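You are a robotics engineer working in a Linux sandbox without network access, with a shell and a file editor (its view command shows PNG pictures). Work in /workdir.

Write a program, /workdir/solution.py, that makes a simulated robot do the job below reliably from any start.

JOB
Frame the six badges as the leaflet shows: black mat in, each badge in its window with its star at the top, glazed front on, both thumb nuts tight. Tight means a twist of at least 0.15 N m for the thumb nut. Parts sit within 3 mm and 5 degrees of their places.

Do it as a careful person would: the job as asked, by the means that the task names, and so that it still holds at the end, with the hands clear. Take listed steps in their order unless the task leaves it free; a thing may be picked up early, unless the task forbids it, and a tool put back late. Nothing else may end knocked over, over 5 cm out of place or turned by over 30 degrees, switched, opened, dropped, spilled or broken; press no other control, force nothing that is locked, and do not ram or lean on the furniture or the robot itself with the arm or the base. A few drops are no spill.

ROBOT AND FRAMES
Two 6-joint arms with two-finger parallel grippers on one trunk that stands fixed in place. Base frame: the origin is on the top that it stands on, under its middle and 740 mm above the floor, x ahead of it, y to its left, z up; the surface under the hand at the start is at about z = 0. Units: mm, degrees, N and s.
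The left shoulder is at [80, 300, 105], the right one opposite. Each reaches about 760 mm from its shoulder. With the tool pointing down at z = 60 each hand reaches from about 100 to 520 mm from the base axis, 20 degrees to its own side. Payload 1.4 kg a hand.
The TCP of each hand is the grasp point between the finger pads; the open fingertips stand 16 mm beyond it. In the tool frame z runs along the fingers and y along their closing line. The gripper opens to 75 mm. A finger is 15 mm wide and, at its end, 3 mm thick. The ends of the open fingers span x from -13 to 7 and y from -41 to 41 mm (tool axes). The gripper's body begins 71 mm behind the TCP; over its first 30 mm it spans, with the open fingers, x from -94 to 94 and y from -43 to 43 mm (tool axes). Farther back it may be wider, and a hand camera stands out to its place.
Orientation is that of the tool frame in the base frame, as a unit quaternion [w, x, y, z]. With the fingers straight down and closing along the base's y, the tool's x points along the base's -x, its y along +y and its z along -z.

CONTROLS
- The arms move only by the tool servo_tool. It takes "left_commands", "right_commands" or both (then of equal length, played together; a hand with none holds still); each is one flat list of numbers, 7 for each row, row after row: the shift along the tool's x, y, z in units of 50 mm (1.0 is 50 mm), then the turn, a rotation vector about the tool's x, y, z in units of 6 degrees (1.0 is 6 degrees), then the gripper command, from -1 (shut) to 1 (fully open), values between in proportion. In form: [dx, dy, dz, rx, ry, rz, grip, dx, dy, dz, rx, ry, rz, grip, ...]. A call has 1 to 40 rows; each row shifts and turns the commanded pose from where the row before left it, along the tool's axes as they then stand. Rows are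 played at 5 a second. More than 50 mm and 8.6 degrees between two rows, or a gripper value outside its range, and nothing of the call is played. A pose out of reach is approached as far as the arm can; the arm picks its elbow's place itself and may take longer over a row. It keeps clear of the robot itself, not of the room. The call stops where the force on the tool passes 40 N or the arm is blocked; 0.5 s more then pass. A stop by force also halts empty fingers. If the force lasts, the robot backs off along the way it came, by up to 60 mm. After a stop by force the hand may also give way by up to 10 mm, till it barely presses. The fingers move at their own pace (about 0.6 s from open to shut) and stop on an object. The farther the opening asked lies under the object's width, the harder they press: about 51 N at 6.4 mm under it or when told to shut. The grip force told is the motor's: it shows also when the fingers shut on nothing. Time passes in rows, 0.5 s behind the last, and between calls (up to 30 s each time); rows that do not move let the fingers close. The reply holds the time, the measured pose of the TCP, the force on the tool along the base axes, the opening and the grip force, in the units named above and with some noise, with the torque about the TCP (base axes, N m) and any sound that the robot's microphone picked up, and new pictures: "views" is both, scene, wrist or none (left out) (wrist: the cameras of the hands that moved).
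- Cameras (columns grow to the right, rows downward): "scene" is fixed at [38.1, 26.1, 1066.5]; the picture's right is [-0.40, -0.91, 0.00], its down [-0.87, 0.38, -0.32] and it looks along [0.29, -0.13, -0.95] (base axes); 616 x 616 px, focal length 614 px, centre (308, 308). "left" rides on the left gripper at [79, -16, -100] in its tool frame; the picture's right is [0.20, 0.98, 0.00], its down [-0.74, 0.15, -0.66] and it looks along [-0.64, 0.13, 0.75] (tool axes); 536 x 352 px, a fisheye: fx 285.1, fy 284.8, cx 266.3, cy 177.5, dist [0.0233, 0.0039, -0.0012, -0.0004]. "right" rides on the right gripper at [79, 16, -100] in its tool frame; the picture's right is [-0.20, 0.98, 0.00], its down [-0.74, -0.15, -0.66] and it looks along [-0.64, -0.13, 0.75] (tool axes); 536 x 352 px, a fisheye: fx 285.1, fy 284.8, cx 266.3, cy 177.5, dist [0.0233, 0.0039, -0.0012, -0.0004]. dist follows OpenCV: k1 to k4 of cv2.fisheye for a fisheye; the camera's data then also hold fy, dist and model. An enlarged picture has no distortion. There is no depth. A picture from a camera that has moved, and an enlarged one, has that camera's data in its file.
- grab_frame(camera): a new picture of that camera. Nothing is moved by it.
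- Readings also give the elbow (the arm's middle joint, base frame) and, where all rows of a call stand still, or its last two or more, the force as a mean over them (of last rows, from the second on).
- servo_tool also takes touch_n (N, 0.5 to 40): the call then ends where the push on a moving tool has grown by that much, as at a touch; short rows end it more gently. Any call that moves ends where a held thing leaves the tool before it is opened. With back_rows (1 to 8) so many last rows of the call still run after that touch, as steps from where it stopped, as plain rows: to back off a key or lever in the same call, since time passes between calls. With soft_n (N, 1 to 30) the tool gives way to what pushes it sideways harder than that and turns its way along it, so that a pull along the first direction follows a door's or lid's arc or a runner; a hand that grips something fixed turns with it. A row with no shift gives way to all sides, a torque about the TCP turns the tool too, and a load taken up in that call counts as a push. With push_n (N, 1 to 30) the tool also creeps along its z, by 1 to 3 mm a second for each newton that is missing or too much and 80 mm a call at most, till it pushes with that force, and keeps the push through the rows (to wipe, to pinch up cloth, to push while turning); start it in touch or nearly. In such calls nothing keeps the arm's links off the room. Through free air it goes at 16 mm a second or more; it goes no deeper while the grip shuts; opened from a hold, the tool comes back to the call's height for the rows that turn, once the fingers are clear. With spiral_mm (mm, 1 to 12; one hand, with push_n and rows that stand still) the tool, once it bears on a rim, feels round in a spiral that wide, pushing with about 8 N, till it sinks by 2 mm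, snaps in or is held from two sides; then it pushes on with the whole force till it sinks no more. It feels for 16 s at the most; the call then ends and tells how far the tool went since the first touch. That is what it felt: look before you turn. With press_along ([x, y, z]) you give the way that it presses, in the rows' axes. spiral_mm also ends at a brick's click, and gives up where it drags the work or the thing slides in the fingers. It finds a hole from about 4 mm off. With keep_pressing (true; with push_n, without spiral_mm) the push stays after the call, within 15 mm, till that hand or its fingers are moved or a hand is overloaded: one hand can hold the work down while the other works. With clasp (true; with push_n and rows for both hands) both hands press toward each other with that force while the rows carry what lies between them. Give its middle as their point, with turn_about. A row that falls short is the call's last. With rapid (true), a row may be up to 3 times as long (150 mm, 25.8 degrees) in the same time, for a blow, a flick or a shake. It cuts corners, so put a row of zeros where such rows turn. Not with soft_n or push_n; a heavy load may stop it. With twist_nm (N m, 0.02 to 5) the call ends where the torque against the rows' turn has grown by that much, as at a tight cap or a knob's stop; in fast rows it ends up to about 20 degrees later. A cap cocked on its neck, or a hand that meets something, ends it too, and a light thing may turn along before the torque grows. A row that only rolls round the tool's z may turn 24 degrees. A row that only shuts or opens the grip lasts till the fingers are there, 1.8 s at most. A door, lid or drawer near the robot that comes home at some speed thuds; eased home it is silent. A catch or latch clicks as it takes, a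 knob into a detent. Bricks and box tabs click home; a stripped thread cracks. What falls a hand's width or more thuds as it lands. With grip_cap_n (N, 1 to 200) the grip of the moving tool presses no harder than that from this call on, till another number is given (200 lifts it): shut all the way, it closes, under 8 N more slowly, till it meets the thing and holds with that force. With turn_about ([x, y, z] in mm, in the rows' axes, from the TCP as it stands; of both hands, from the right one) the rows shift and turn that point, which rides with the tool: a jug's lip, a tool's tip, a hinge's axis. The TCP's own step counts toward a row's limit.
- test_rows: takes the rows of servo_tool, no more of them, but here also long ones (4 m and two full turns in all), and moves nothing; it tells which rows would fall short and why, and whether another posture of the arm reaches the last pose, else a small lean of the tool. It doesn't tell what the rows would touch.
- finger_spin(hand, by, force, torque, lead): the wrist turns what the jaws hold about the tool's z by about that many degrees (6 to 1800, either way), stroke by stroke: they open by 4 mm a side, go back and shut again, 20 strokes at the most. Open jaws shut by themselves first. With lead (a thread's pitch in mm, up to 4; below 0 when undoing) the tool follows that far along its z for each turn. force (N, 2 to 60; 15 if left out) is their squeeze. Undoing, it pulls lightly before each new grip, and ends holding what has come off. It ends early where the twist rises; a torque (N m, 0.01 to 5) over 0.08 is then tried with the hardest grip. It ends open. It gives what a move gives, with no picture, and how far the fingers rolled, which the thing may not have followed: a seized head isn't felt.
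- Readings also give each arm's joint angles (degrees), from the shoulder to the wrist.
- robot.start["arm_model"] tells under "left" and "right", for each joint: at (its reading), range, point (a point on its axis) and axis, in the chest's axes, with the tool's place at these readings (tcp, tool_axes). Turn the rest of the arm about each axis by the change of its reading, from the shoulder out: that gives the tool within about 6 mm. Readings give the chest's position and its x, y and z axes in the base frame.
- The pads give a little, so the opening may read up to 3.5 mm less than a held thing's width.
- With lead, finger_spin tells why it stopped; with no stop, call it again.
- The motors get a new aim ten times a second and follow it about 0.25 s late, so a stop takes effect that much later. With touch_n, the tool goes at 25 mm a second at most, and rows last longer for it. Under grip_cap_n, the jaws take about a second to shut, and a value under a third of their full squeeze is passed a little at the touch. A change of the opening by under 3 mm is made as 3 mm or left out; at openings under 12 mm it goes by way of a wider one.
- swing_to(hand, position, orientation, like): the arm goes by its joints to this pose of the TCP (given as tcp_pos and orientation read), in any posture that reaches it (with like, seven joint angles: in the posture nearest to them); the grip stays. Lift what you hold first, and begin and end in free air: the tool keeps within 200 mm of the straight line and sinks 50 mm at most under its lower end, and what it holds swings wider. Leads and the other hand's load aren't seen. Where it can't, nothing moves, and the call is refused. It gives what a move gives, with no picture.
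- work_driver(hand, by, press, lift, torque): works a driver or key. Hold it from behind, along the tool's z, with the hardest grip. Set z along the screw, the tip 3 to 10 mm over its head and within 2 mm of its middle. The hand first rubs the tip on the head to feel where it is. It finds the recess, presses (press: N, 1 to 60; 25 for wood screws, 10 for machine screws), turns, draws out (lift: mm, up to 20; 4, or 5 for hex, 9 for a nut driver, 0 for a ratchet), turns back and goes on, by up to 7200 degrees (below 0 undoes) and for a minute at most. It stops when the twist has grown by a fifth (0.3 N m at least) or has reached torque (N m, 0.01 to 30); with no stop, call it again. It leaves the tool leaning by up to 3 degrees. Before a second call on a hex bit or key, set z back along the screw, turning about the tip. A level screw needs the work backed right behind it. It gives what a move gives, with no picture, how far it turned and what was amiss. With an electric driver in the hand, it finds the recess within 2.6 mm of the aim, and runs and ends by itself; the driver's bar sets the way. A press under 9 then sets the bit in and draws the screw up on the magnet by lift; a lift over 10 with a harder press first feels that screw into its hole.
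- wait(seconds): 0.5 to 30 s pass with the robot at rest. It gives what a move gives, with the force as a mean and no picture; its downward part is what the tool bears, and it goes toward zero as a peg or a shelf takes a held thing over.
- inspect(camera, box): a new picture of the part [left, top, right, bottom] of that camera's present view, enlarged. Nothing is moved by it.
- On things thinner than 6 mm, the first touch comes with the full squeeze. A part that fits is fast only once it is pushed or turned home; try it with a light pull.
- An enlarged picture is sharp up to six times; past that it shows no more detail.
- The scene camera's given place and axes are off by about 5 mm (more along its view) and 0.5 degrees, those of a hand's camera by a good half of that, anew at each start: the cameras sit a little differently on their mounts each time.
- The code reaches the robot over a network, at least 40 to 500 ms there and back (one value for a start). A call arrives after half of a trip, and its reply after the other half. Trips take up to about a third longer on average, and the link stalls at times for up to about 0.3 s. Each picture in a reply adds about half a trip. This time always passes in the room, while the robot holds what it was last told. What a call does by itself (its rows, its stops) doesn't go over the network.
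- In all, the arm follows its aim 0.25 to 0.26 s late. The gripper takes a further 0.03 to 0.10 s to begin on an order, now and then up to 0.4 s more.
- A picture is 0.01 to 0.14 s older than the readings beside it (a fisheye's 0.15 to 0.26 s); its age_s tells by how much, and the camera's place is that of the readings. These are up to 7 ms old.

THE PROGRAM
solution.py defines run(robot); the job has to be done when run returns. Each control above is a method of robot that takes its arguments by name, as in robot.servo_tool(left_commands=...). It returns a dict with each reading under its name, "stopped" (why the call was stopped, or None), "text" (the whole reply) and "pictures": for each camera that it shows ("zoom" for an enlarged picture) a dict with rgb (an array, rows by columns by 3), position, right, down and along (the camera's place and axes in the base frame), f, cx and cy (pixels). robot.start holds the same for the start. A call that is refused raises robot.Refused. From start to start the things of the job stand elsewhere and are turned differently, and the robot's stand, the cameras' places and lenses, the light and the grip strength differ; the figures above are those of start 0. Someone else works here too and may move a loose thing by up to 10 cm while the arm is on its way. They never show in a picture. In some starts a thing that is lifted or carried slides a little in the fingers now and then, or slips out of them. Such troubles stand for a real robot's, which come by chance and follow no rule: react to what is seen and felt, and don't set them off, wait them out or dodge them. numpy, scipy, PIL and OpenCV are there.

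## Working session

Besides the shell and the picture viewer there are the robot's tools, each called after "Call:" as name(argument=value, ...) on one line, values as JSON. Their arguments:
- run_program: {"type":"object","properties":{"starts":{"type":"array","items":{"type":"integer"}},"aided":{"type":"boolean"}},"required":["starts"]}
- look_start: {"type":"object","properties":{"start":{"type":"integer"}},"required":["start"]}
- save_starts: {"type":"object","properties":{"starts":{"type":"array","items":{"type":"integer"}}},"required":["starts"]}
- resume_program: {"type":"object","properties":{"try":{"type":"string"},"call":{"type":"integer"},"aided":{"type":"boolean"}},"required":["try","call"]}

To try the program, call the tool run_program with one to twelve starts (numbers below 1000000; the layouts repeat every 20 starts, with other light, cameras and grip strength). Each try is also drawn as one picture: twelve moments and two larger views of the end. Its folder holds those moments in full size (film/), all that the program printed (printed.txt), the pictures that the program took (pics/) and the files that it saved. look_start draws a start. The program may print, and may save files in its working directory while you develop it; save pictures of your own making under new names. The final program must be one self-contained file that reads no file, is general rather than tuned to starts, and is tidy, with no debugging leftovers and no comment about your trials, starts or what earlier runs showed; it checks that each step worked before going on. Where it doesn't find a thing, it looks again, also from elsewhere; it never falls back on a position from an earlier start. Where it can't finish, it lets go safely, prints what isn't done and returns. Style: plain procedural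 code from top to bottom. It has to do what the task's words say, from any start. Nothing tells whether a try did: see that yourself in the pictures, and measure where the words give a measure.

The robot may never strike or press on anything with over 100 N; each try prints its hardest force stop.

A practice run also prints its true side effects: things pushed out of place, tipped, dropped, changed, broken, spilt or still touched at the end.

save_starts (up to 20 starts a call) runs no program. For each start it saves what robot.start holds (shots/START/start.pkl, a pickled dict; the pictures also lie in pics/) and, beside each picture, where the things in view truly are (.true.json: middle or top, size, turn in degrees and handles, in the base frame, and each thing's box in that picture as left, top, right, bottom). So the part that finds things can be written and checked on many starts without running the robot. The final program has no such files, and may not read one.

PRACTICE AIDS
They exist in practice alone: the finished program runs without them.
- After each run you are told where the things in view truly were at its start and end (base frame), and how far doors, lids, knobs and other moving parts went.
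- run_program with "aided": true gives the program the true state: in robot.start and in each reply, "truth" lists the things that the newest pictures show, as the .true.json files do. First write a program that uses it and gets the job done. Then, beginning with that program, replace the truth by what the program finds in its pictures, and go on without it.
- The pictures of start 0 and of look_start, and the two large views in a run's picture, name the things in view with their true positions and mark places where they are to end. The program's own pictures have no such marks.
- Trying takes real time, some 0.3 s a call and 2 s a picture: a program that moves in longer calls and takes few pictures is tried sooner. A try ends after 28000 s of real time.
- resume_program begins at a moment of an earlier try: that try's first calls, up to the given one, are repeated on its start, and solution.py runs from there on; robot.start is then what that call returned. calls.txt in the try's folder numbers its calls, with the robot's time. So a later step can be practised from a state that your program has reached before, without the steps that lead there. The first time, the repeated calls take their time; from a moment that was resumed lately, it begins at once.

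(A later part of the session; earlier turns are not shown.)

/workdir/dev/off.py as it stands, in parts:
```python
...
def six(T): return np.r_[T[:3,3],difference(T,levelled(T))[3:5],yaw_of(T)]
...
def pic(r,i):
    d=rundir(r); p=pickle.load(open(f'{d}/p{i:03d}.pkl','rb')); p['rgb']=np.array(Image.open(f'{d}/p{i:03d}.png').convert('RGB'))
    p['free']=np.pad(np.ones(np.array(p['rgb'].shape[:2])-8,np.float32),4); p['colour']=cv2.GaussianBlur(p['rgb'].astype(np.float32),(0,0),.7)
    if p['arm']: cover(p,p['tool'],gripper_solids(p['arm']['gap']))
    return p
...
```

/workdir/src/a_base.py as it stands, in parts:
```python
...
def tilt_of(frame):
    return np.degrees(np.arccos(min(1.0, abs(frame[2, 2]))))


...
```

```bash
cd /workdir && cat dev/hooks.py dev/x2.py dev/off.py dev/show.py dev/build.sh
```

```text
# ======== development hooks ========
import pickle as _pk, time as _time, os as _os, copy as _copy, types as _types, traceback as _tb
from PIL import Image as _Image
np.set_printoptions(linewidth=220, suppress=True, precision=2)
_D = dict(n=0, calls=0, t0=_time.time(), clock=0, log=open('log.txt', 'w'), depth=0)
def six(T): return np.r_[T[:3, 3], difference(T, levelled(T))[3:5], yaw_of(T)]
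def say(*a): print(f"[{_D['calls']:3d} {_D['clock']:4.0f}s]", *a, file=_D['log'], flush=True)
def _wrap_robot(real):
    w = _types.SimpleNamespace(start=real.start, Refused=real.Refused)
    def mk(name):
        def f(**k):
            _D['calls'] += 1
            r = getattr(real, name)(**k)
            _D['clock'] = r.get('clock', _D['clock'])
            if name != 'inspect': _D['last'] = r
            if r.get('stopped') or name == 'finger_spin' or 'sound' in r['text'] or 'spiral_mm' in k:
                say('!!', name, {a: b for a, b in k.items() if 'commands' not in a}, '|', r.get('stopped'), '|', [l for l in r['text'].split('\n') if not l.startswith(('left_', 'right_', 'chest', 'clock'))])
            return r
        return f
    for n in ('servo_tool', 'inspect', 'grab_frame', 'wait', 'finger_spin', 'test_rows', 'swing_to'): setattr(w, n, mk(n))
    return w
_look = look
def look(camera, points):
    p = _look(camera, points); _D['n'] += 1; p['id'] = _D['n']
    _Image.fromarray(p['rgb']).save(f"p{_D['n']:03d}.png")
    meta = {k: v for k, v in p.items() if k not in ('rgb', 'colour', 'free')}
    meta.update(cam=camera, things=dict(things), arm=dict(arms[camera]) if camera in arms else None, tool=tool(camera) if camera in arms else None)
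    _pk.dump(meta, open(f"p{_D['n']:03d}.pkl", 'wb')); return p
_fit = fit
def fit(pictures, shape, guess, spread, reach, *a, **k):
    T, q = _fit(pictures, shape, guess, spread, reach, *a, **k)
    with open('fits.pkl', 'ab') as f: _pk.dump(dict(ids=[p['id'] for p in pictures], shape=shape, guess=guess, spread=spread, reach=reach, T=T, q=q, free=[np.packbits(p['free'] > .5) for p in pictures] if q > .4 or reach < 12 and shape not in ('ring', 'nut') else None), f)
    if shape != 'ring' and (q > .4 or shape != 'nut'): say('  fit', [p['id'] for p in pictures], shape, six(T), 'd', difference(T, guess), f'q {q:.2f}')
    return T, q
def _trace(name):
    f = globals().get(name)
    if f is None: return
    def g(*a, **k):
        short = lambda v: six(v) if isinstance(v, np.ndarray) and v.shape == (4, 4) else '..' if isinstance(v, (list, dict)) or callable(v) else v
        if name in _BEFORE: say('>', name, *map(short, a))
        try: r = f(*a, **k)
        except RuntimeError as e:
            if not hasattr(e, 'told'): e.told = 1; say('XX', name, e)
            raise
        if name in _AFTER: say(' ', name, *map(short, a), '->', *(map(short, r) if isinstance(r, tuple) else [short(r)]))
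        return r
    globals()[name] = g
_BEFORE = ['search', 'calibrate', 'pick_up', 'put_mat', 'put_badge', 'put_front', 'put_nut', 'relay', 'recover', 'set_down']
_AFTER = ['settle', 'adjust', 'choose_grasp', 'misplacement']
for _n in set(_BEFORE + _AFTER): _trace(_n)
def force(hand): return np.array(_D['last'][hand + '_ft_force'])
_sink = sink
def sink(hand, height, *a, **k):
    s = tool(hand); r = _sink(hand, height, *a, **k)
    say('  sink', hand, f'{s[2,3]:.1f}->{height:.1f}', 'err', difference(tool(hand), raised(s, height - s[2, 3])), 'F', force(hand)); return r
_set_gap = set_gap
def set_gap(hand, gap, *a, **k):
    r = _set_gap(hand, gap, *a, **k); say('  gap', hand, gap, '->', arms[hand]['gap'], r[hand + '_gripper_force']); return r
def checkpoint(tag):
    _pk.dump(dict(arms=arms, things=things, start={k: v for k, v in robot.start.items() if k != 'truth'}, calls=_D['calls']), open(f'state_{tag}.pkl', 'wb')); say('== checkpoint', tag, 'real', round(_time.time() - _D['t0']))
def restore(real, tag):
    "after resume_program: takes the state of the try named in /workdir/tmp/resume.txt"
    global robot
    st = _pk.load(open(f"/workdir/runs/{open('/workdir/tmp/resume.txt').read().strip()}/state_{tag}.pkl", 'rb'))
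    robot = _wrap_robot(real); robot.start = st['start']; arms.update(st['arms']); things.update(st['things']); _D['calls'] = st['calls']
    take_readings(robot.wait(seconds=0.5))
def begin(real):
    global robot
    robot = _wrap_robot(real)
    for h in SIDE: set_up_arm(h)
def run(real):
    begin(real)
    search('box'); things['box']=pose(np.r_[things['box'][:2,3],BOX_TOP],(0,0,yaw_of(things['box'])))
    for h in('left','right'):
        calibrate(h); a=arms[h]; say(h,a['offsets'],six(a['base']),difference(a['mount'],a['stated mount']))
    checkpoint('cal')
    try:
        say('MAT',put_mat()); checkpoint('mat')
        for n in WINDOWS:
            say('BADGE',n,put_badge(n)); checkpoint(n)
    except Exception: print(_tb.format_exc()[-600:])
"offline helpers: loads the program's parts"
import sys,os,glob,pickle,types,json,time
import numpy as np, cv2
from PIL import Image
np.set_printoptions(linewidth=200,suppress=True,precision=2)
M=types.ModuleType('M')
for f in sorted(glob.glob('/workdir/src/[a-y]_*.py')): exec(compile(open(f).read(),f,'exec'),M.__dict__)
globals().update({k:v for k,v in M.__dict__.items() if not k.startswith('__') and k!='robot'})
def fake(start):
    M.robot=types.SimpleNamespace(start=pickle.load(open(f'/workdir/shots/{start%20}/start.pkl','rb')))
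    for h in('left','right'): M.set_up_arm(h)
def oldlog(run):
    "pictures of the early experiments"
    out={}; fake(int(run.split('start')[1]))
    for e in pickle.load(open(run+'/log.pkl','rb')):
        p=dict(e['pic']); p['rgb']=np.array(Image.open(f"{run}/{e['name']}.png").convert('RGB'))
        if 'dist' in p: continue
        p['pose']=camera_pose(p); p['free']=np.pad(np.ones(np.array(p['rgb'].shape[:2])-8,np.float32),4)
        p['colour']=cv2.GaussianBlur(p['rgb'].astype(np.float32),(0,0),.7); p['cam']=h=e['cam']
        if h!='scene':
            p['gap']=e['read'][h+'_finger_gap']; p['tool']=p['pose']@inverse(arms[h]['mount']); cover(p,p['tool'],gripper_solids(p['gap']))
            p['joints']=unchain(h,p['tool'],np.array(e['read'][h+'_joint angles'])[JOINTS])
        out[e['name']]=p
    return out
def draw(p,items=(),scale=1,mask=True,label=None):
    im=cv2.resize(p['rgb'],None,fx=scale,fy=scale,interpolation=cv2.INTER_CUBIC)
    if mask:
        m=cv2.resize(p['free'],None,fx=scale,fy=scale,interpolation=cv2.INTER_NEAREST).astype(np.uint8)
        im[cv2.morphologyEx(m,cv2.MORPH_GRADIENT,np.ones((2,2),np.uint8))>0]=(0,255,255)
    for it in items:
        shape,T=it[:2]; col=it[2] if len(it)>2 else (0,255,0)
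        e=outline(shape,carry(inverse(T),p['pose'][:3,3])); u,d=project(p,carry(T,e[:,:3]))
        for a in (u+.5)*scale-.5:
            if np.abs(a).max()<1e4: cv2.circle(im,(int(round(a[0])),int(round(a[1]))),1,col,-1)
    if label: cv2.putText(im,label,(4,16),0,.5,(0,0,0),3); cv2.putText(im,label,(4,16),0,.5,(255,255,255),1)
    return im
def sheet(ims,cols=3,out='/workdir/tmp/a.png',width=1620):
    w=max(i.shape[1] for i in ims); h=max(i.shape[0] for i in ims); rows=(len(ims)+cols-1)//cols
    m=np.zeros((h*rows,w*cols,3),np.uint8)
    for k,i in enumerate(ims): m[(k//cols)*h:(k//cols)*h+i.shape[0],(k%cols)*w:(k%cols)*w+i.shape[1]]=i
    if m.shape[1]>width: m=cv2.resize(m,None,fx=width/m.shape[1],fy=width/m.shape[1],interpolation=cv2.INTER_AREA)
    Image.fromarray(m).save(out)
def six(T): return np.r_[T[:3,3],difference(T,levelled(T))[3:5],yaw_of(T)]
def bundle(views,shape,model,x0,reach=1.0):
    "views: (picture, pose); model(x, eye) -> edges. Fits the shape's parameters with all poses free."
    x=np.array(x0,float); Ts=[T for _,T in views]
    for it in range(4):
        A=[];b=[];res=[]
        for i,(p,_) in enumerate(views):
            T=Ts[i]; eye=carry(inverse(T),p['pose'][:3,3]); e=model(x,eye)
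            pl,n,sh,c=find_edges(p,marking(p['colour'],shape),carry(T,e[:,:3]),e[:,3:]@T[:3,:3].T,reach if it<2 else reach/2); ok=sh&(c>.1)
            f=lambda d,x:((project(p,carry(moved(T,d[:3],d[3:]),model(x,eye)[ok,:3]))[0]-pl[ok])*n[ok]).sum(1)
            d=least_squares(lambda d:np.r_[f(d,x),d*.05],np.zeros(6),loss='cauchy',f_scale=.4).x; r=f(d,x); w=1/np.sqrt(1+(r/.4)**2)
            Jd=np.array([(f(d+k*1e-3,x)-r)/1e-3 for k in np.eye(6)]).T*w[:,None]; Jx=np.array([(f(d,x+k*1e-3)-r)/1e-3 for k in np.eye(len(x))]).T*w[:,None]
            Jx=Jx-Jd@np.linalg.solve(Jd.T@Jd+.0025*np.eye(6),Jd.T@Jx); A.append(Jx); b.append(r*w); res.append(r); Ts[i]=moved(T,d[:3],d[3:])
        A=np.vstack(A); b=np.concatenate(b); H=A.T@A+1e-2*np.eye(len(x)); x=x-np.linalg.solve(H,A.T@b)
        print(x,'+-',np.sqrt(np.diag(np.linalg.inv(H)))*.5,'med res',np.median(np.abs(np.concatenate(res))).round(3))
    return x,Ts
def rundir(r):
    r=str(r); return r if os.path.isdir(r) else sorted(glob.glob(f'/workdir/runs/{r}*' if '_' not in r else '/workdir/runs/'+r.replace('_','_start') if 'start' not in r else '/workdir/runs/'+r))[-1]
def pic(r,i):
    d=rundir(r); p=pickle.load(open(f'{d}/p{i:03d}.pkl','rb')); p['rgb']=np.array(Image.open(f'{d}/p{i:03d}.png').convert('RGB'))
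    p['free']=np.pad(np.ones(np.array(p['rgb'].shape[:2])-8,np.float32),4); p['colour']=cv2.GaussianBlur(p['rgb'].astype(np.float32),(0,0),.7)
    if p['arm']: cover(p,p['tool'],gripper_solids(p['arm']['gap']))
    return p
def fits(r):
    out=[]
    with open(rundir(r)+'/fits.pkl','rb') as f:
        while True:
            try: out.append(pickle.load(f))
            except EOFError: return out
def fitpics(r,F):
    P=[pic(r,i) for i in F['ids']]
    for p,m in zip(P,F['free'] or []): p['free']=np.unpackbits(m).reshape(p['free'].shape).astype(np.float32)
    return P
"show.py COLS RUN ids... [RUN ids...]: pictures with their last fits"
from off import *
ims=[]
for a in sys.argv[2:]:
    if '_' in a: r=a; FF=fits(r); continue
    for i in (range(int(a.split('-')[0]),int(a.split('-')[1])+1) if '-' in a else [int(a)]):
        p=pic(r,i); F=[f for f in FF if i in f['ids'] and f['shape']!='ring' and f['free'] is not None]
        if F: p=fitpics(r,F[-1])[F[-1]['ids'].index(i)]
        ims.append(draw(p,[(f['shape'],f['T'],(0,255,0) if f['q']>.55 else (255,0,0)) for f in F],label=f"{r} #{i} {p['cam']} "+' '.join(f"{f['shape']} {f['q']:.2f}" for f in F[:3])))
sheet(ims,int(sys.argv[1]))
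#!/bin/bash
# build.sh [experiment.py]: program parts + hooks + experiment -> solution.py
cd /workdir; cat src/[a-z]_*.py dev/hooks.py $1 > solution.py; python3 -m py_compile solution.py && wc -l solution.py
```

```bash
cd /workdir && cat runs/010_start0/log.txt | cut -c1-210; ls runs/010_start0 | head -20
```

```text
[  0    0s] > search box
[  3    5s]   fit [1] box [348.91  13.9   31.23   0.22  -0.63   0.46] d [ 0.91 -1.1   4.23  0.22 -0.63 -1.54] q 1.00
[  3    5s]   fit [1] box [445.38 224.31  36.71  -0.02  -0.68   0.46] d [-1.62  2.31  9.71 -0.04 -0.68  2.46] q 0.54
[  3    5s] > calibrate left
[  6   11s]   fit [3] box [343.45  22.48  24.86   1.92   3.03  -0.39] d [ 4.54 -2.42 -2.14  1.96  3.01  1.56] q 0.99
[  6   11s]   adjust left .. .. -> 0.058033433674900665
[  9   18s]   fit [5] box [351.22  13.99  27.24   0.05  -0.37   0.88] d [ 0.31  1.09  0.24  0.05 -0.37 -1.12] q 0.99
[  9   18s]   adjust left .. .. -> 1.0324125103990858
[ 11   28s]   fit [6] box [350.72  13.08  27.75  -0.33  -0.01   0.25] d [-0.19 -2.82  0.75 -0.33 -0.02 -1.75] q 0.99
[ 11   28s]   adjust left .. .. -> 1.467233129370307
[ 13   35s]   fit [7] box [348.34  15.37  25.93  -0.1    0.13   0.78] d [ 3.43 -0.53 -1.07 -0.1   0.13 -1.22] q 1.00
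[ 13   35s]   adjust left .. .. -> 1.1778611612915062
[ 15   39s]   fit [8] box [348.49  13.95  26.95   0.32  -0.18   0.26] d [ 0.58 -1.95 -0.05  0.31 -0.18  2.26] q 0.99
[ 15   39s]   adjust left .. .. -> 1.3943715594561767
[ 15   39s] left [-1.1   0.46 -0.75 -2.99  0.61 -0.48] [-14.05  -3.1   -1.27  -0.01  -0.13   0.  ] [ 3.15 -2.35 -4.18  0.04  0.01 -0.04]
[ 15   39s] > calibrate right
[ 19   50s]   fit [10] box [344.2   10.49  25.98  -0.29   0.51   3.21] d [ 2.29  0.59 -1.02 -0.29  0.51  1.21] q 0.99
[ 19   50s]   adjust right .. .. -> 0.03607469203020178
[ 22   56s]   fit [12] box [349.1   17.26  28.5    0.48   0.07   0.54] d [-1.8   1.36  1.5   0.48  0.07 -1.46] q 0.99
[ 22   56s]   adjust right .. .. -> 0.7963044606857953
[ 24   66s]   fit [13] box [348.72  10.4   26.24  -0.19   0.28  -0.15] d [ 0.81  0.5  -0.76 -0.18  0.28  1.85] q 1.00
[ 24   66s]   adjust right .. .. -> 2.2407819390558665
[ 26   72s]   fit [14] box [349.27  13.05  26.23  -0.2   -0.05   0.53] d [ 1.36  3.15 -0.77 -0.2  -0.05 -1.47] q 1.00
[ 26   72s]   adjust right .. .. -> 2.368375365326564
[ 28   77s]   fit [15] box [350.47  13.71  27.38   0.13   0.15   0.08] d [2.56 0.81 0.38 0.13 0.15 2.08] q 0.99
[ 28   77s]   adjust right .. .. -> 1.9447428391009804
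[ 28   77s] right [ 0.9  -0.16  0.84 -1.27  0.02  3.65] [ 9.9  -3.62 -3.78 -0.45 -0.55  0.  ] [ 1.64 -2.16 -3.94 -0.14  0.   -0.18]
[ 28   77s] == checkpoint cal real 130
[ 28   77s] > put_mat
[ 28   77s] > search mat
[ 30   84s]   fit [16] mat [ 468.03 -247.31   25.01    0.12   -0.39    0.43] d [ 0.03  1.79  3.01  0.13 -0.39 -1.57] q 1.00
[ 30   84s]   fit [16] mat [ 315.74 -462.96   24.24    0.2    -0.01   87.65] d [ 0.74 -0.86  2.24  0.2  -0.01  1.65] q 0.14
[ 30   84s]   choose_grasp mat [348.91  13.9   17.     0.     0.     0.46] -> right [ -0.  -0.  10.   0. 180. -90.]
[ 30   84s] > pick_up right mat [ -0.  -0.  10.   0. 180. -90.]
[ 31   88s]   gap right 36 -> 36.0 0.0
[ 33   93s]   fit [17] mat [ 468.58 -244.37   20.92   -0.43    0.64    0.73] d [-0.45  4.94 -4.09 -0.44  0.64 -1.27] q 0.95
[ 35  101s]   settle right [ 468.69 -244.29   40.92    2.29 -179.33  -89.27] 2.0 -> [-0.32  0.57  1.01 -0.1  -0.24  0.08]
[ 36  101s]   fit [18] mat [ 469.42 -244.55   20.74   -0.57    0.34    0.52] d [ 0.84 -0.18 -0.18 -0.13 -0.31 -0.21] q 0.93
[ 40  113s]   settle right [ 469.48 -244.45   40.74    1.64 -179.64  -89.48] 0.8 -> [ 0.38  0.5   1.74  0.07 -0.21  0.2 ]
[ 41  115s]   sink right 39.0->30.7 err [-1.12  0.41  1.06 -0.16 -0.01 -0.  ] F [ 1.7 -0.7  1.8]
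[ 42  117s]   gap right 0 -> 15.1 21.1
[ 43  119s]   sink right 32.0->44.7 err [ 0.41 -0.06 -0.65 -0.01  0.16 -0.09] F [-0.9 -1.  -2.4]
[ 46  129s]   settle right [348.9   13.11  54.26  -1.07 179.95 -89.66] 2.0 4 -> [-0.46  0.4  -0.05 -0.03  0.02  0.01]
[ 47  129s]   fit [19] mat [349.61  14.09  43.09   0.12  -0.1    0.41] d [ 0.12 -2.12 -0.33 -0.16  0.04 -0.07] q 0.96
[ 47  129s]   fit [19] box [348.27  14.94  26.8   -0.15  -0.11   0.52] d [-0.64  1.04 -0.2  -0.15 -0.11  0.06] q 0.90
[ 49  136s]   settle right [348.13  16.25  46.38  -1.48 179.8  -89.53] 2.0 4 -> [-0.59 -0.05 -1.09 -0.11  0.1  -0.1 ]
[ 50  136s]   fit [20] mat [349.21  17.55  35.94   0.04  -0.25   0.61] d [-0.02 -0.04 -0.03 -0.07  0.01  0.01] q 0.97
[ 50  136s]   fit [20] box [348.39  15.16  26.58  -0.11  -0.16   0.53] d [ 0.12  0.22 -0.22  0.03 -0.06  0.  ] q 0.87
[ 52  143s]   settle right [348.27  16.49  44.2   -1.47 179.73 -89.53] 0.6 8 -> [ 0.35 -0.15 -0.37 -0.16 -0.13 -0.02]
[ 53  145s]   sink right 44.6->30.2 err [-0.28  0.42  3.87 -0.08 -0.08  0.08] F [1.7 1.8 5.9]
[ 54  146s]   gap right 23 -> 23.4 0.0
[ 55  148s]   sink right 31.3->49.3 err [ 0.86 -0.07  0.19 -0.24 -0.09 -0.09] F [-0.2 -1.1 -2.3]
[ 57  151s]   fit [21] box [348.38  14.13  27.41  -0.09  -0.13   0.54] d [-0.01 -1.03  0.82  0.02  0.04  0.02] q 0.91
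[ 57  151s]   fit [21] mat [348.16  17.15  23.47   3.17   0.27   0.5 ] d [-0.25  3.03  6.07  3.26  0.4  -0.04] q 0.99
[ 57  151s]   misplacement mat -> [-0.2   3.03  6.07  3.26  0.37 -0.05]
[ 57  151s] MAT False
[ 57  151s] == checkpoint mat real 247
[ 57  151s] > put_badge green
[ 57  151s] > search green
[ 59  156s]   fit [22] badge [ 283.46 -248.49   28.66   -0.14   -0.14   36.61] d [-0.97  1.16  4.24 -0.07 -0.09  0.61] q 0.86
[ 59  156s]   fit [22] badge [ 282.87 -178.58   28.74   -0.11   -0.15   21.44] d [-0.86  0.94  4.51 -0.06 -0.1   0.44] q 0.89
[ 59  156s]   fit [22] badge [ 284.13 -318.17   28.88   -0.19   -0.15   62.17] d [-1.02  1.54  4.31 -0.12 -0.09 -0.83] q 0.88
[ 59  156s]   fit [22] badge [ 353.51 -178.38   26.17    0.01   -0.02  -23.89] d [-0.98  0.51  3.25 -0.03 -0.05  0.11] q 0.95
[ 59  156s]   choose_grasp green [379.7  -43.75  24.95   3.17   0.27   0.5 ] -> right [  -0.     -0.     10.3   155.88   90.   -150.  ]
[ 59  156s] > pick_up right green [  -0.     -0.     10.3   155.88   90.   -150.  ]
[ 60  160s]   gap right 57 -> 57.2 0.1
[ 62  164s]   fit [23] badge [ 285.23 -179.19   21.71   -0.44    0.09   20.82] d [ 0.01  0.02 -0.04 -0.06 -0.02 -0.18] q 1.00
[ 64  171s]   settle right [ 285.25 -179.11   41.71  113.59  139.36 -129.18] 2.0 -> [-0.32  0.37 -0.22  0.33  0.2   0.18]
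[ 65  171s]   fit [24] badge [ 284.67 -179.01   21.64   -0.45    0.1    20.74] d [-0.56  0.18 -0.07 -0.01  0.01 -0.08] q 1.00
[ 67  178s]   settle right [ 284.69 -178.92   41.64  113.78  139.21 -129.26] 0.8 -> [ 0.62 -0.03 -0.08  0.07 -0.05  0.41]
[ 68  180s]   sink right 41.7->31.9 err [-0.12  0.85 -0.27  0.05  0.16  0.15] F [ 1.1 -0.5  2.5]
[ 69  182s]   gap right 0 -> 42.8 22.9
[ 70  184s]   sink right 30.5->45.9 err [ 1.1   0.42  5.45  0.52 -0.76 -0.09] F [ 0.4 -1.4 -2.5]
[ 73  193s]   settle right [ 380.27  -43.93   50.79 -153.32  -88.79 -149.94] 2.0 4 -> [ 0.08 -0.31  1.2   0.06  0.06  0.04]
[ 74  193s]   fit [25] badge [378.95 -43.74  40.65   2.96   0.37   0.55] d [-1.4  -0.88 -0.23 -0.14  0.21  0.14] q 1.00
[ 74  193s]   fit [25] window [380.13 -42.97  17.75   3.18   0.25   0.5 ] d [ 0.45  0.5  -2.21  0.01 -0.03 -0.  ] q 1.00
[ 77  202s]   settle right [ 382.09  -42.57   38.82 -153.52  -88.41 -150.08] 0.6 8 -> [ 0.09 -0.13 -0.32 -0.21  0.04  0.01]
[ 78  204s]   sink right 39.1->31.8 err [ 0.1   0.33  2.63  0.14 -0.08 -0.  ] F [1.3 0.4 3.7]
[ 79  205s]   gap right 49 -> 48.6 0.1
[ 80  207s]   sink right 34.2->52.2 err [ 1.1   0.41  1.39  0.    0.01 -0.25] F [-1.  -1.2 -2.7]
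[ 81  207s]   fit [26] badge [380.09 -44.94  22.47  -0.34   0.12  -0.71] d [-0.08 -2.21 -2.89 -3.88  0.03 -1.19] q 1.00
[ 81  207s]   misplacement green -> [-0.07 -1.7  -0.17 -3.52 -0.13 -1.21]
[ 81  207s] BADGE green False
[ 81  207s] == checkpoint green real 327
[ 81  207s] > put_badge yellow
[ 81  207s] > search yellow
[ 83  213s]   fit [27] badge [ 283.41 -248.47   28.75   -0.14   -0.13   36.49] d [-0.97  1.17  4.23 -0.08 -0.09  0.49] q 0.87
[ 83  213s]   fit [27] badge [380.73 -44.92  26.11  -0.01  -0.13  -1.52] d [-0.72  0.15  2.01 -0.   -0.06 -1.52] q 0.81
[ 83  213s]   fit [27] badge [ 284.41 -318.57   27.8    -0.12   -0.12   62.35] d [-0.79  1.18  3.32 -0.06 -0.06 -0.65] q 0.87
[ 83  213s]   fit [27] badge [ 353.51 -178.37   26.16    0.01   -0.02  -23.93] d [-1.    0.54  3.33 -0.04 -0.05  0.07] q 0.95
[ 83  213s]   fit [27] badge [ 283.25 -248.32   29.2    -0.14   -0.12   36.26] d [-0.93  1.23  4.25 -0.09 -0.09  0.26] q 0.87
[ 83  213s]   fit [27] badge [380.3  -44.85  27.44  -0.04  -0.14  -1.44] d [-0.77  0.13  1.97 -0.01 -0.06 -1.44] q 0.82
[ 83  213s]   fit [27] badge [ 284.13 -318.21   28.86   -0.12   -0.12   62.18] d [-0.89  1.36  3.75 -0.08 -0.07 -0.82] q 0.87
[ 83  213s]   fit [27] badge [ 353.16 -178.13   27.42    0.01   -0.02  -23.94] d [-1.    0.52  3.29 -0.03 -0.05  0.06] q 0.95
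[ 83  213s]   fit [27] badge [ 287.3  -252.19   12.48   -0.1    -0.04   35.36] d [-0.51  0.65  2.17 -0.09 -0.04 -0.64] q 0.80
[ 83  213s]   fit [27] badge [ 356.55 -249.84   18.89   -0.12    0.02  -41.38] d [-1.18  1.17  4.54 -0.03 -0.02  0.62] q 0.71
[ 83  213s]   fit [27] badge [ 359.07 -322.49   12.43   -0.01    0.22  -50.94] d [-0.79  1.07  3.19 -0.04  0.06  0.05] q 0.65
[ 83  213s]   fit [27] badge [385.63 -46.2   10.43  -0.04  -0.03  -0.72] d [-0.09  0.05  0.47 -0.03 -0.03 -0.72] q 0.80
[ 83  213s]   fit [27] badge [ 287.76 -323.33   12.1    -0.05   -0.04   59.93] d [-0.34  0.37  1.24 -0.03 -0.04 -0.07] q 0.86
[ 83  213s]   fit [27] badge [ 356.6  -180.03   16.47   -0.11   -0.1   -25.62] d [-0.88  0.67  3.19 -0.06 -0.05  1.38] q 0.87
[ 83  213s]   choose_grasp yellow [379.63  17.65  26.13   3.18   0.25   0.5 ] -> right [  -0.     -0.     10.3   127.28  127.28 -135.  ]
[ 83  213s] > pick_up right yellow [  -0.     -0.     10.3   127.28  127.28 -135.  ]
[ 84  218s]   gap right 57 -> 56.9 0.2
[ 86  221s]   fit [28] badge [ 355.98 -317.33   22.24   -0.44    0.24  -49.44] d [-0.02  0.02  0.05 -0.04  0.13  4.56] q 1.00
[ 88  227s]   settle right [ 356.02 -317.25   42.24  179.01  -13.89  175.56] 2.0 -> [ 0.74 -0.32 -1.48 -0.05  0.24  0.03]
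[ 89  227s]   fit [29] badge [ 356.21 -318.31   22.26   -0.6     0.28  -49.3 ] d [ 0.24 -0.99  0.03 -0.16  0.04  0.13] q 1.00
[ 90  230s]   sink right 43.8->32.6 err [ 0.74  0.14  0.03 -0.   -0.15  0.04] F [ 0.4 -0.7  1.9]
[ 91  232s]   gap right 0 -> 42.5 22.5
[ 92  234s]   sink right 31.6->46.6 err [ 0.52  0.04  2.57  0.   -0.57 -0.11] F [-0.2 -1.5 -2.8]
[ 95  244s]   settle right [ 379.69   17.16   52.44 -125.14 -125.95 -134.84] 2.0 4 -> [-0.21  0.45 -0.11  0.36 -0.25 -0.03]
[ 96  244s]   fit [30] badge [380.17  18.34  43.55   2.59   0.22   0.5 ] d [-0.13 -0.17  0.04 -0.31 -0.18  0.01] q 1.00
[ 96  244s]   fit [30] window [379.7   15.65  19.16   3.15   0.19   0.5 ] d [ 0.09 -2.28 -1.98 -0.03 -0.06 -0.  ] q 0.90
[104  268s]   settle right [ 379.93   15.     40.42 -124.98 -125.7  -134.86] 0.6 8 -> [ 0.24  0.21  2.26  0.14 -0.11 -0.15]
[105  270s]   sink right 38.2->33.4 err [ 1.3  -0.01  2.44 -0.12 -0.56 -0.12] F [6.7 6.3 1. ]
[106  271s]   gap right 49 -> 49.7 0.0
[107  273s]   sink right 35.9->53.9 err [-0.2  -0.12 -1.28  0.    0.    0.  ] F [-6.  -6.3 -2.3]
[108  273s]   fit [31] badge [378.16  14.83  24.84   6.03  -0.31  -2.89] d [-2.69 -0.28 -1.74  3.15  0.21 -3.41] q 0.51
[108  273s] XX put_badge the yellow is not where it was
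calls.txt
film
film.png
fits.pkl
log.txt
p001.pkl
p001.png
p002.pkl
p002.png
p003.pkl
p003.png
p004.pkl
p004.png
p005.pkl
p005.png
p006.pkl
p006.png
p007.pkl
p007.png
p008.pkl
```

```bash
cd /workdir && cat runs/010_start3/log.txt | cut -c1-210; echo; sed -n '/checkpoint cal/,$p' runs/010_start12/log.txt | cut -c1-210; grep -E "left \[|right \[" runs/010_start12/log.txt
```

```text
[  0    0s] > search box
[  3    5s]   fit [1] box [350.88 156.66  36.46   0.02  -0.49  -0.3 ] d [-3.12  3.66  9.46  0.01 -0.49  1.7 ] q 0.80
[  3    5s] > calibrate left
[  6    9s]   fit [3] box [338.91 160.26  29.86   0.34   2.09  -3.12] d [ 1.03 -1.39  2.86  0.32  2.1  -1.13] q 1.00
[  6    9s]   adjust left .. .. -> 0.03330736545377964
[  9   14s]   fit [5] box [351.2  156.97  26.42   0.17  -0.48   0.14] d [ 1.33  1.32 -0.58  0.18 -0.48 -1.86] q 0.99
[  9   14s]   adjust left .. .. -> 1.147903455380418
[ 11   21s]   fit [6] box [355.31 155.34  28.04  -0.28  -0.58  -0.83] d [-0.57 -3.31  1.04 -0.29 -0.57  1.17] q 1.00
[ 11   21s]   adjust left .. .. -> 2.0952819652019317
[ 13   26s]   fit [7] box [348.43 157.37  26.82  -0.1    0.33   0.3 ] d [ 1.55 -1.28 -0.18 -0.11  0.33 -1.69] q 1.00
[ 13   26s]   adjust left .. .. -> 2.490197524603602
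[ 15   30s]   fit [8] box [351.27 156.34  26.68   0.06  -0.11  -0.71] d [ 1.39  0.68 -0.32  0.06 -0.11  1.29] q 0.98
[ 15   30s]   adjust left .. .. -> 2.793006281284201
[ 15   30s] left [ 0.4   0.34  0.83 -2.7  -0.08  2.93] [ 2.28  1.96  2.38  0.42 -0.38 -0.  ] [ 0.3   3.81  1.68 -0.03 -0.14 -0.21]
[ 15   30s] > calibrate right
[ 19   40s]   fit [10] box [334.79 174.53  36.05   0.11  -0.05   1.49] d [-3.09 -2.12  9.05  0.11 -0.05 -0.51] q 0.61
[ 19   40s]   adjust right .. .. -> 0.035890939968971886
[ 22   46s]   fit [12] box [352.92 158.18  32.63   3.81   0.35  -0.6 ] d [ 0.04 -0.48  5.63  3.82  0.31  1.39] q 0.96
[ 22   46s]   adjust right .. .. -> 2.303633009881742
[ 25   55s]   fit [14] box [352.44 156.52  32.49   4.31  -3.03  -1.12] d [-0.44 -5.13  5.49  4.28 -3.07  0.99] q 0.98
[ 25   55s]   adjust right .. .. -> 16.349793146078337
[ 27   62s]   fit [15] box [352.23 157.38  27.98   0.29  -0.23  -0.13] d [ 2.36  1.73  0.98  0.3  -0.23 -2.13] q 0.99
[ 27   62s]   adjust right .. .. -> 16.825898390984413
[ 29   66s]   fit [16] box [352.47 156.55  27.11   0.43   0.11  -0.86] d [2.59 0.9  0.11 0.43 0.11 1.14] q 1.00
[ 29   66s]   adjust right .. .. -> 17.34957537915837
[ 29   66s] XX calibrate the right hand could not be calibrated

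[ 28   68s] == checkpoint cal real 125
[ 28   68s] > put_mat
[ 28   68s] > search mat
[ 30   74s]   fit [16] mat [ 473.18 -218.52   28.01   -0.37   -0.31   -0.14] d [-6.82 10.27  6.01 -0.37 -0.32 -2.14] q 0.62
[ 30   74s]   choose_grasp mat [350.38  52.21  17.     0.     0.     0.1 ] -> right [ -0.    -1.12   9.96   0.   179.89 -90.  ]
[ 30   74s] > pick_up right mat [ -0.    -1.12   9.96   0.   179.89 -90.  ]
[ 31   77s]   gap right 36 -> 36.0 0.0
[ 33   82s]   fit [17] mat [ 463.33 -210.35   19.49   -0.52    0.35    0.4 ] d [-1.85  7.18 -8.52 -0.51  0.36  2.4 ] q 0.93
[ 34   87s]   settle right [ 463.4  -211.37   39.46    1.21 -179.56  -89.62] 2.0 -> [ 0.12 -1.07  1.97 -0.14 -0.32  0.92]
[ 35   87s]   fit [18] mat [ 464.37 -210.64   19.69   -0.64    0.14    0.16] d [ 1.04 -0.3   0.2  -0.13 -0.2  -0.24] q 0.94
[ 39   98s]   settle right [ 464.4  -211.65   39.66    0.48 -179.78  -89.85] 0.8 -> [ 0.04  0.59  1.61  0.07 -0.35  0.2 ]
[ 40  100s]   sink right 38.1->29.7 err [-0.34  0.31  1.69  0.08 -0.08 -0.  ] F [ 1.1 -0.8  3.2]
[ 41  102s]   gap right 0 -> 15.1 25.2
[ 42  104s]   sink right 31.1->43.7 err [ 0.11 -0.   -2.08 -0.08  0.24 -0.07] F [-0.8 -0.1 -2.9]
[ 45  114s]   settle right [ 350.4    51.02   54.39   -0.13 -179.82  -90.04] 2.0 4 -> [-1.1  -0.17  1.78  0.01 -0.21 -0.17]
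[ 46  114s]   fit [19] mat [349.97  51.94  40.51  -0.06   0.17  -0.05] d [ 0.06  0.49  0.08  0.03 -0.09 -0.18] q 0.97
[ 46  114s]   fit [19] box [349.37  52.43  27.36  -0.1   -0.25   0.09] d [-1.02  0.22  0.36 -0.1  -0.25 -0.01] q 0.86
[ 47  117s]   settle right [349.34  50.76  46.68  -0.43 179.84 -89.86] 2.0 4 -> [-0.82  0.    1.28  0.35 -0.37  0.32]
[ 48  117s]   fit [20] mat [349.1   51.48  33.68  -0.51   0.21  -0.12] d [ 0.   -0.02  0.01  0.01  0.01  0.03] q 0.97
[ 48  117s]   fit [20] box [349.82  52.67  27.64  -0.01  -0.32   0.15] d [ 0.45  0.24  0.27  0.09 -0.06  0.05] q 0.92
[ 52  128s]   settle right [349.78  51.02  44.94  -0.53 179.75 -89.83] 0.6 8 -> [ 0.42  0.04 -1.73 -0.23  0.03  0.06]
[ 53  130s]   sink right 46.7->30.9 err [-0.75 -0.25  9.16  0.25 -0.23 -0.1 ] F [5.4 6.  5.1]
[ 54  131s]   gap right 23 -> 23.2 0.0
[ 55  133s]   sink right 36.1->54.1 err [ 0.27  0.44 -2.25 -0.41  0.24 -0.15] F [-5.3 -8.1 -1.8]
[ 57  135s]   fit [21] box [349.35  52.38  28.67  -0.68  -0.41  -0.3 ] d [-0.47 -0.29  1.04 -0.67 -0.1  -0.45] q 0.73
[ 57  135s]   fit [21] mat [348.34  51.48  23.21  -0.16   5.32   0.11] d [-1.08 -0.79  4.54  0.53  5.74  0.38] q 0.97
[ 57  135s]   misplacement mat -> [-1.04 -0.85  4.54  0.5   5.73  0.45]
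[ 57  135s] MAT False
[ 57  135s] == checkpoint mat real 236
[ 57  135s] > put_badge green
[ 57  135s] > search green
[ 70  165s]   fit [28] badge [ 280.26 -140.27   21.91   -0.31    0.31   20.54] d [-0.03  0.01  0.05 -0.13  0.11 -0.46] q 1.00
[ 70  165s]   fit [28] badge [ 350.31 -139.81   21.47   -0.28    0.13  -24.89] d [-0.11  0.04  0.1  -0.13  0.08  2.11] q 1.00
[ 70  165s]   choose_grasp green [379.8   -9.45  25.48  -0.16   5.32   0.11] -> left [ -0.    0.   10.3 180.   -0.  180. ]
[ 70  165s] > pick_up left green [ -0.    0.   10.3 180.   -0.  180. ]
[ 71  168s]   gap left 57 -> 57.1 0.1
[ 74  177s]   fit [29] badge [ 287.31 -143.23   24.08   -0.13    0.08   20.35] d [ 0.02  0.02 -0.05 -0.02  0.01 -0.65] q 1.00
[ 78  189s]   settle left [ 287.32 -143.2    44.08  168.68   62.55 -159.65] 2.0 -> [-1.    0.83  0.18  0.08 -0.06 -0.04]
[ 79  189s]   fit [30] badge [ 286.43 -144.39   24.67   -0.13    0.01   20.51] d [-0.87 -1.17  0.59  0.   -0.07  0.16] q 0.08
[ 79  189s] XX pick_up the green is not where it was
[ 15   32s] left [-0.77 -0.2   1.78  0.97  1.08 -0.12] [ 14.9  -12.75   0.65   0.22  -0.38  -0.  ] [-3.03  0.52 -1.05  0.55 -0.33 -0.04]
[ 28   68s] right [ 0.11 -0.   -0.26 -1.26  2.5   3.57] [-1.25 -4.25 -3.61 -0.04 -0.24  0.  ] [ 1.34  0.91  2.03 -0.1   0.32  0.06]
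[ 30   74s]   choose_grasp mat [350.38  52.21  17.     0.     0.     0.1 ] -> right [ -0.    -1.12   9.96   0.   179.89 -90.  ]
[ 34   87s]   settle right [ 463.4  -211.37   39.46    1.21 -179.56  -89.62] 2.0 -> [ 0.12 -1.07  1.97 -0.14 -0.32  0.92]
[ 39   98s]   settle right [ 464.4  -211.65   39.66    0.48 -179.78  -89.85] 0.8 -> [ 0.04  0.59  1.61  0.07 -0.35  0.2 ]
[ 45  114s]   settle right [ 350.4    51.02   54.39   -0.13 -179.82  -90.04] 2.0 4 -> [-1.1  -0.17  1.78  0.01 -0.21 -0.17]
[ 47  117s]   settle right [349.34  50.76  46.68  -0.43 179.84 -89.86] 2.0 4 -> [-0.82  0.    1.28  0.35 -0.37  0.32]
[ 52  128s]   settle right [349.78  51.02  44.94  -0.53 179.75 -89.83] 0.6 8 -> [ 0.42  0.04 -1.73 -0.23  0.03  0.06]
[ 70  165s]   choose_grasp green [379.8   -9.45  25.48  -0.16   5.32   0.11] -> left [ -0.    0.   10.3 180.   -0.  180. ]
[ 78  189s]   settle left [ 287.32 -143.2    44.08  168.68   62.55 -159.65] 2.0 -> [-1.    0.83  0.18  0.08 -0.06 -0.04]
```

```bash
cd /workdir/dev && python3 show.py 3 010_0 20 21 31 010_12 20 21 30 010_3 10 12 14
```

```text
(no output)
```

View /workdir/tmp/a.png

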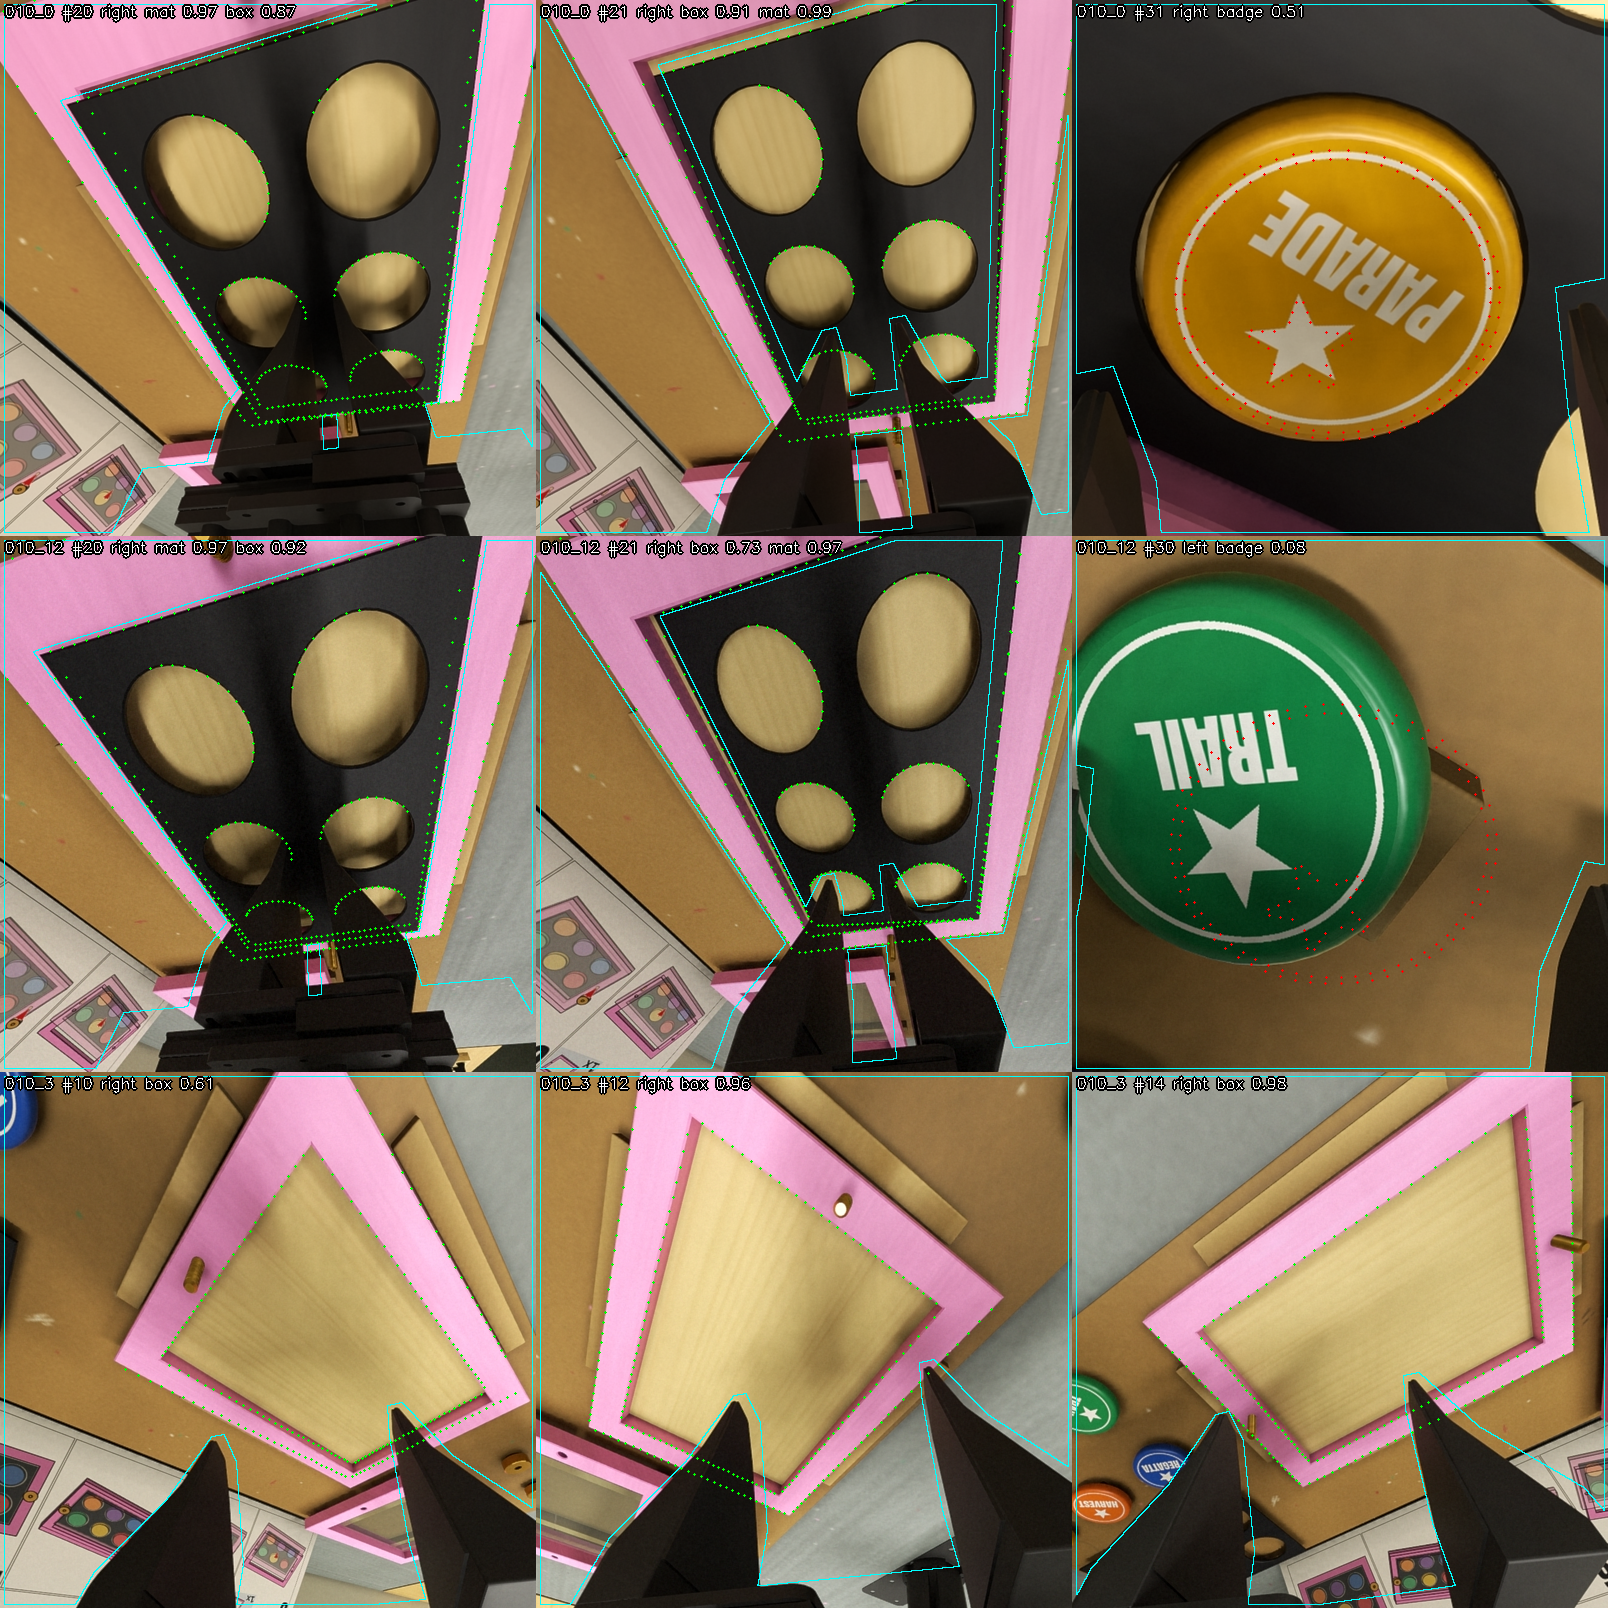

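```bash
cd /workdir/dev && cat > /workdir/tmp/q.py <<'E'
import sys; sys.path.insert(0,'/workdir/dev')
from off import *
for r,ids in (('010_0',(18,19,20,21,24,25,26,29,30,31)),('010_12',(19,20,21,29,30))):
    for i in ids:
        p=pic(r,i); a=p['arm']
        print(r,i,six(p['tool']),'tilt',round(tilt_of(p['tool']),1),a['joints'], None if a['in hand'] is None else a['in hand'][:3,3], p.get('age_s'))
E
python3 /workdir/tmp/q.py; sed -n '44,58p' /workdir/runs/010_start0/calls.txt | cut -c1-250
```

```text
010_0 18 [ 469.3  -242.04   40.09    1.85 -179.26  -89.41] tilt 0.8 [ 13.67  34.7   78.57  68.53  89.51 -79.68] None 0.208
010_0 19 [349.46  15.37  54.68  -1.12 179.81 -89.64] tilt 0.3 [ 51.28  44.86  57.52  78.23  89.53 -41.82] [-0.88 -0.   11.25] 0.219
010_0 20 [349.04  18.87  47.56  -1.74 179.64 -89.44] tilt 0.4 [ 51.67  45.49  58.04  77.    89.67 -41.64] [ 1.24 -0.11 11.59] 0.222
010_0 21 [347.36  16.68  93.41  -2.03 178.53 -89.34] tilt 1.6 [ 51.72  43.77  50.43  84.93  89.98 -41.67] [ 1.28 -0.09 11.62] 0.217
010_0 24 [ 286.32 -178.06   42.04  113.71  138.72 -129.34] tilt 0.8 [ 32.2    8.06 114.67  58.34  90.03 -21.22] [ 1.28 -0.09 11.62] 0.209
010_0 25 [ 380.9   -43.02   49.72 -153.58  -88.59 -150.04] tilt 2.9 [36.84 40.68 65.92 72.63 86.77  4.15] [0.58 0.   8.84] 0.203
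010_0 26 [ 383.07  -40.93   53.85 -154.04  -87.93 -150.3 ] tilt 3.1 [36.9  40.95 64.46 73.39 86.92  4.48] [ 2.24 -0.07  9.04] 0.212
010_0 29 [ 355.73 -317.14   43.77  179.05  -14.12  175.49] tilt 0.4 [ -3.91  16.17 104.74  60.28  89.95  -2.15] [ 2.24 -0.07  9.04] 0.193
010_0 30 [ 380.39   18.06   52.83 -125.25 -125.97 -134.86] tilt 3.1 [43.94 53.79 41.77 83.07 86.92 -3.93] [0.07 0.   9.33] 0.203
010_0 31 [ 380.94   15.97   53.16 -125.17 -126.15 -134.8 ] tilt 3.3 [43.75 52.62 43.8  81.81 86.99 -4.17] [ 0.29 -0.02  9.28] 0.197
010_12 19 [ 349.98   50.28   51.82   -0.07 -179.56  -90.03] tilt 3.6 [ 52.82  53.89  41.92  83.16  84.84 -40.57] [-0.45 -0.   11.45] 0.241
010_12 20 [ 349.11   49.92   44.99   -0.37 -179.56  -90.12] tilt 3.2 [ 52.96  53.84  43.63  81.88  85.11 -40.34] [-0.95 -0.06 11.39] 0.225
010_12 21 [351.39  55.22  88.98   0.19 176.57 -89.97] tilt 7.7 [ 53.24  50.03  40.2   83.87  85.56 -39.93] [-0.93 -0.06 11.38] 0.231
010_12 29 [ 274.55 -148.98   93.09  164.82   61.09 -159.67] tilt 4.2 [60.43 49.91 39.76 83.66 87.56 80.19] None 0.224
010_12 30 [ 288.26 -143.67   42.91  168.64   62.6  -159.63] tilt 0.2 [59.03 55.08 41.67 80.64 88.33 78.75] None 0.204
44 123.3 s servo_tool
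45 126.4 s servo_tool
46 129.4 s servo_tool
47 129.9 s inspect
48 133.1 s servo_tool
49 136.0 s servo_tool
50 136.5 s inspect
51 139.7 s servo_tool
52 142.6 s servo_tool
53 145.1 s servo_tool
54 146.5 s servo_tool
55 148.4 s servo_tool
56 150.7 s servo_tool
57 151.2 s inspect
58 156.3 s servo_tool
```

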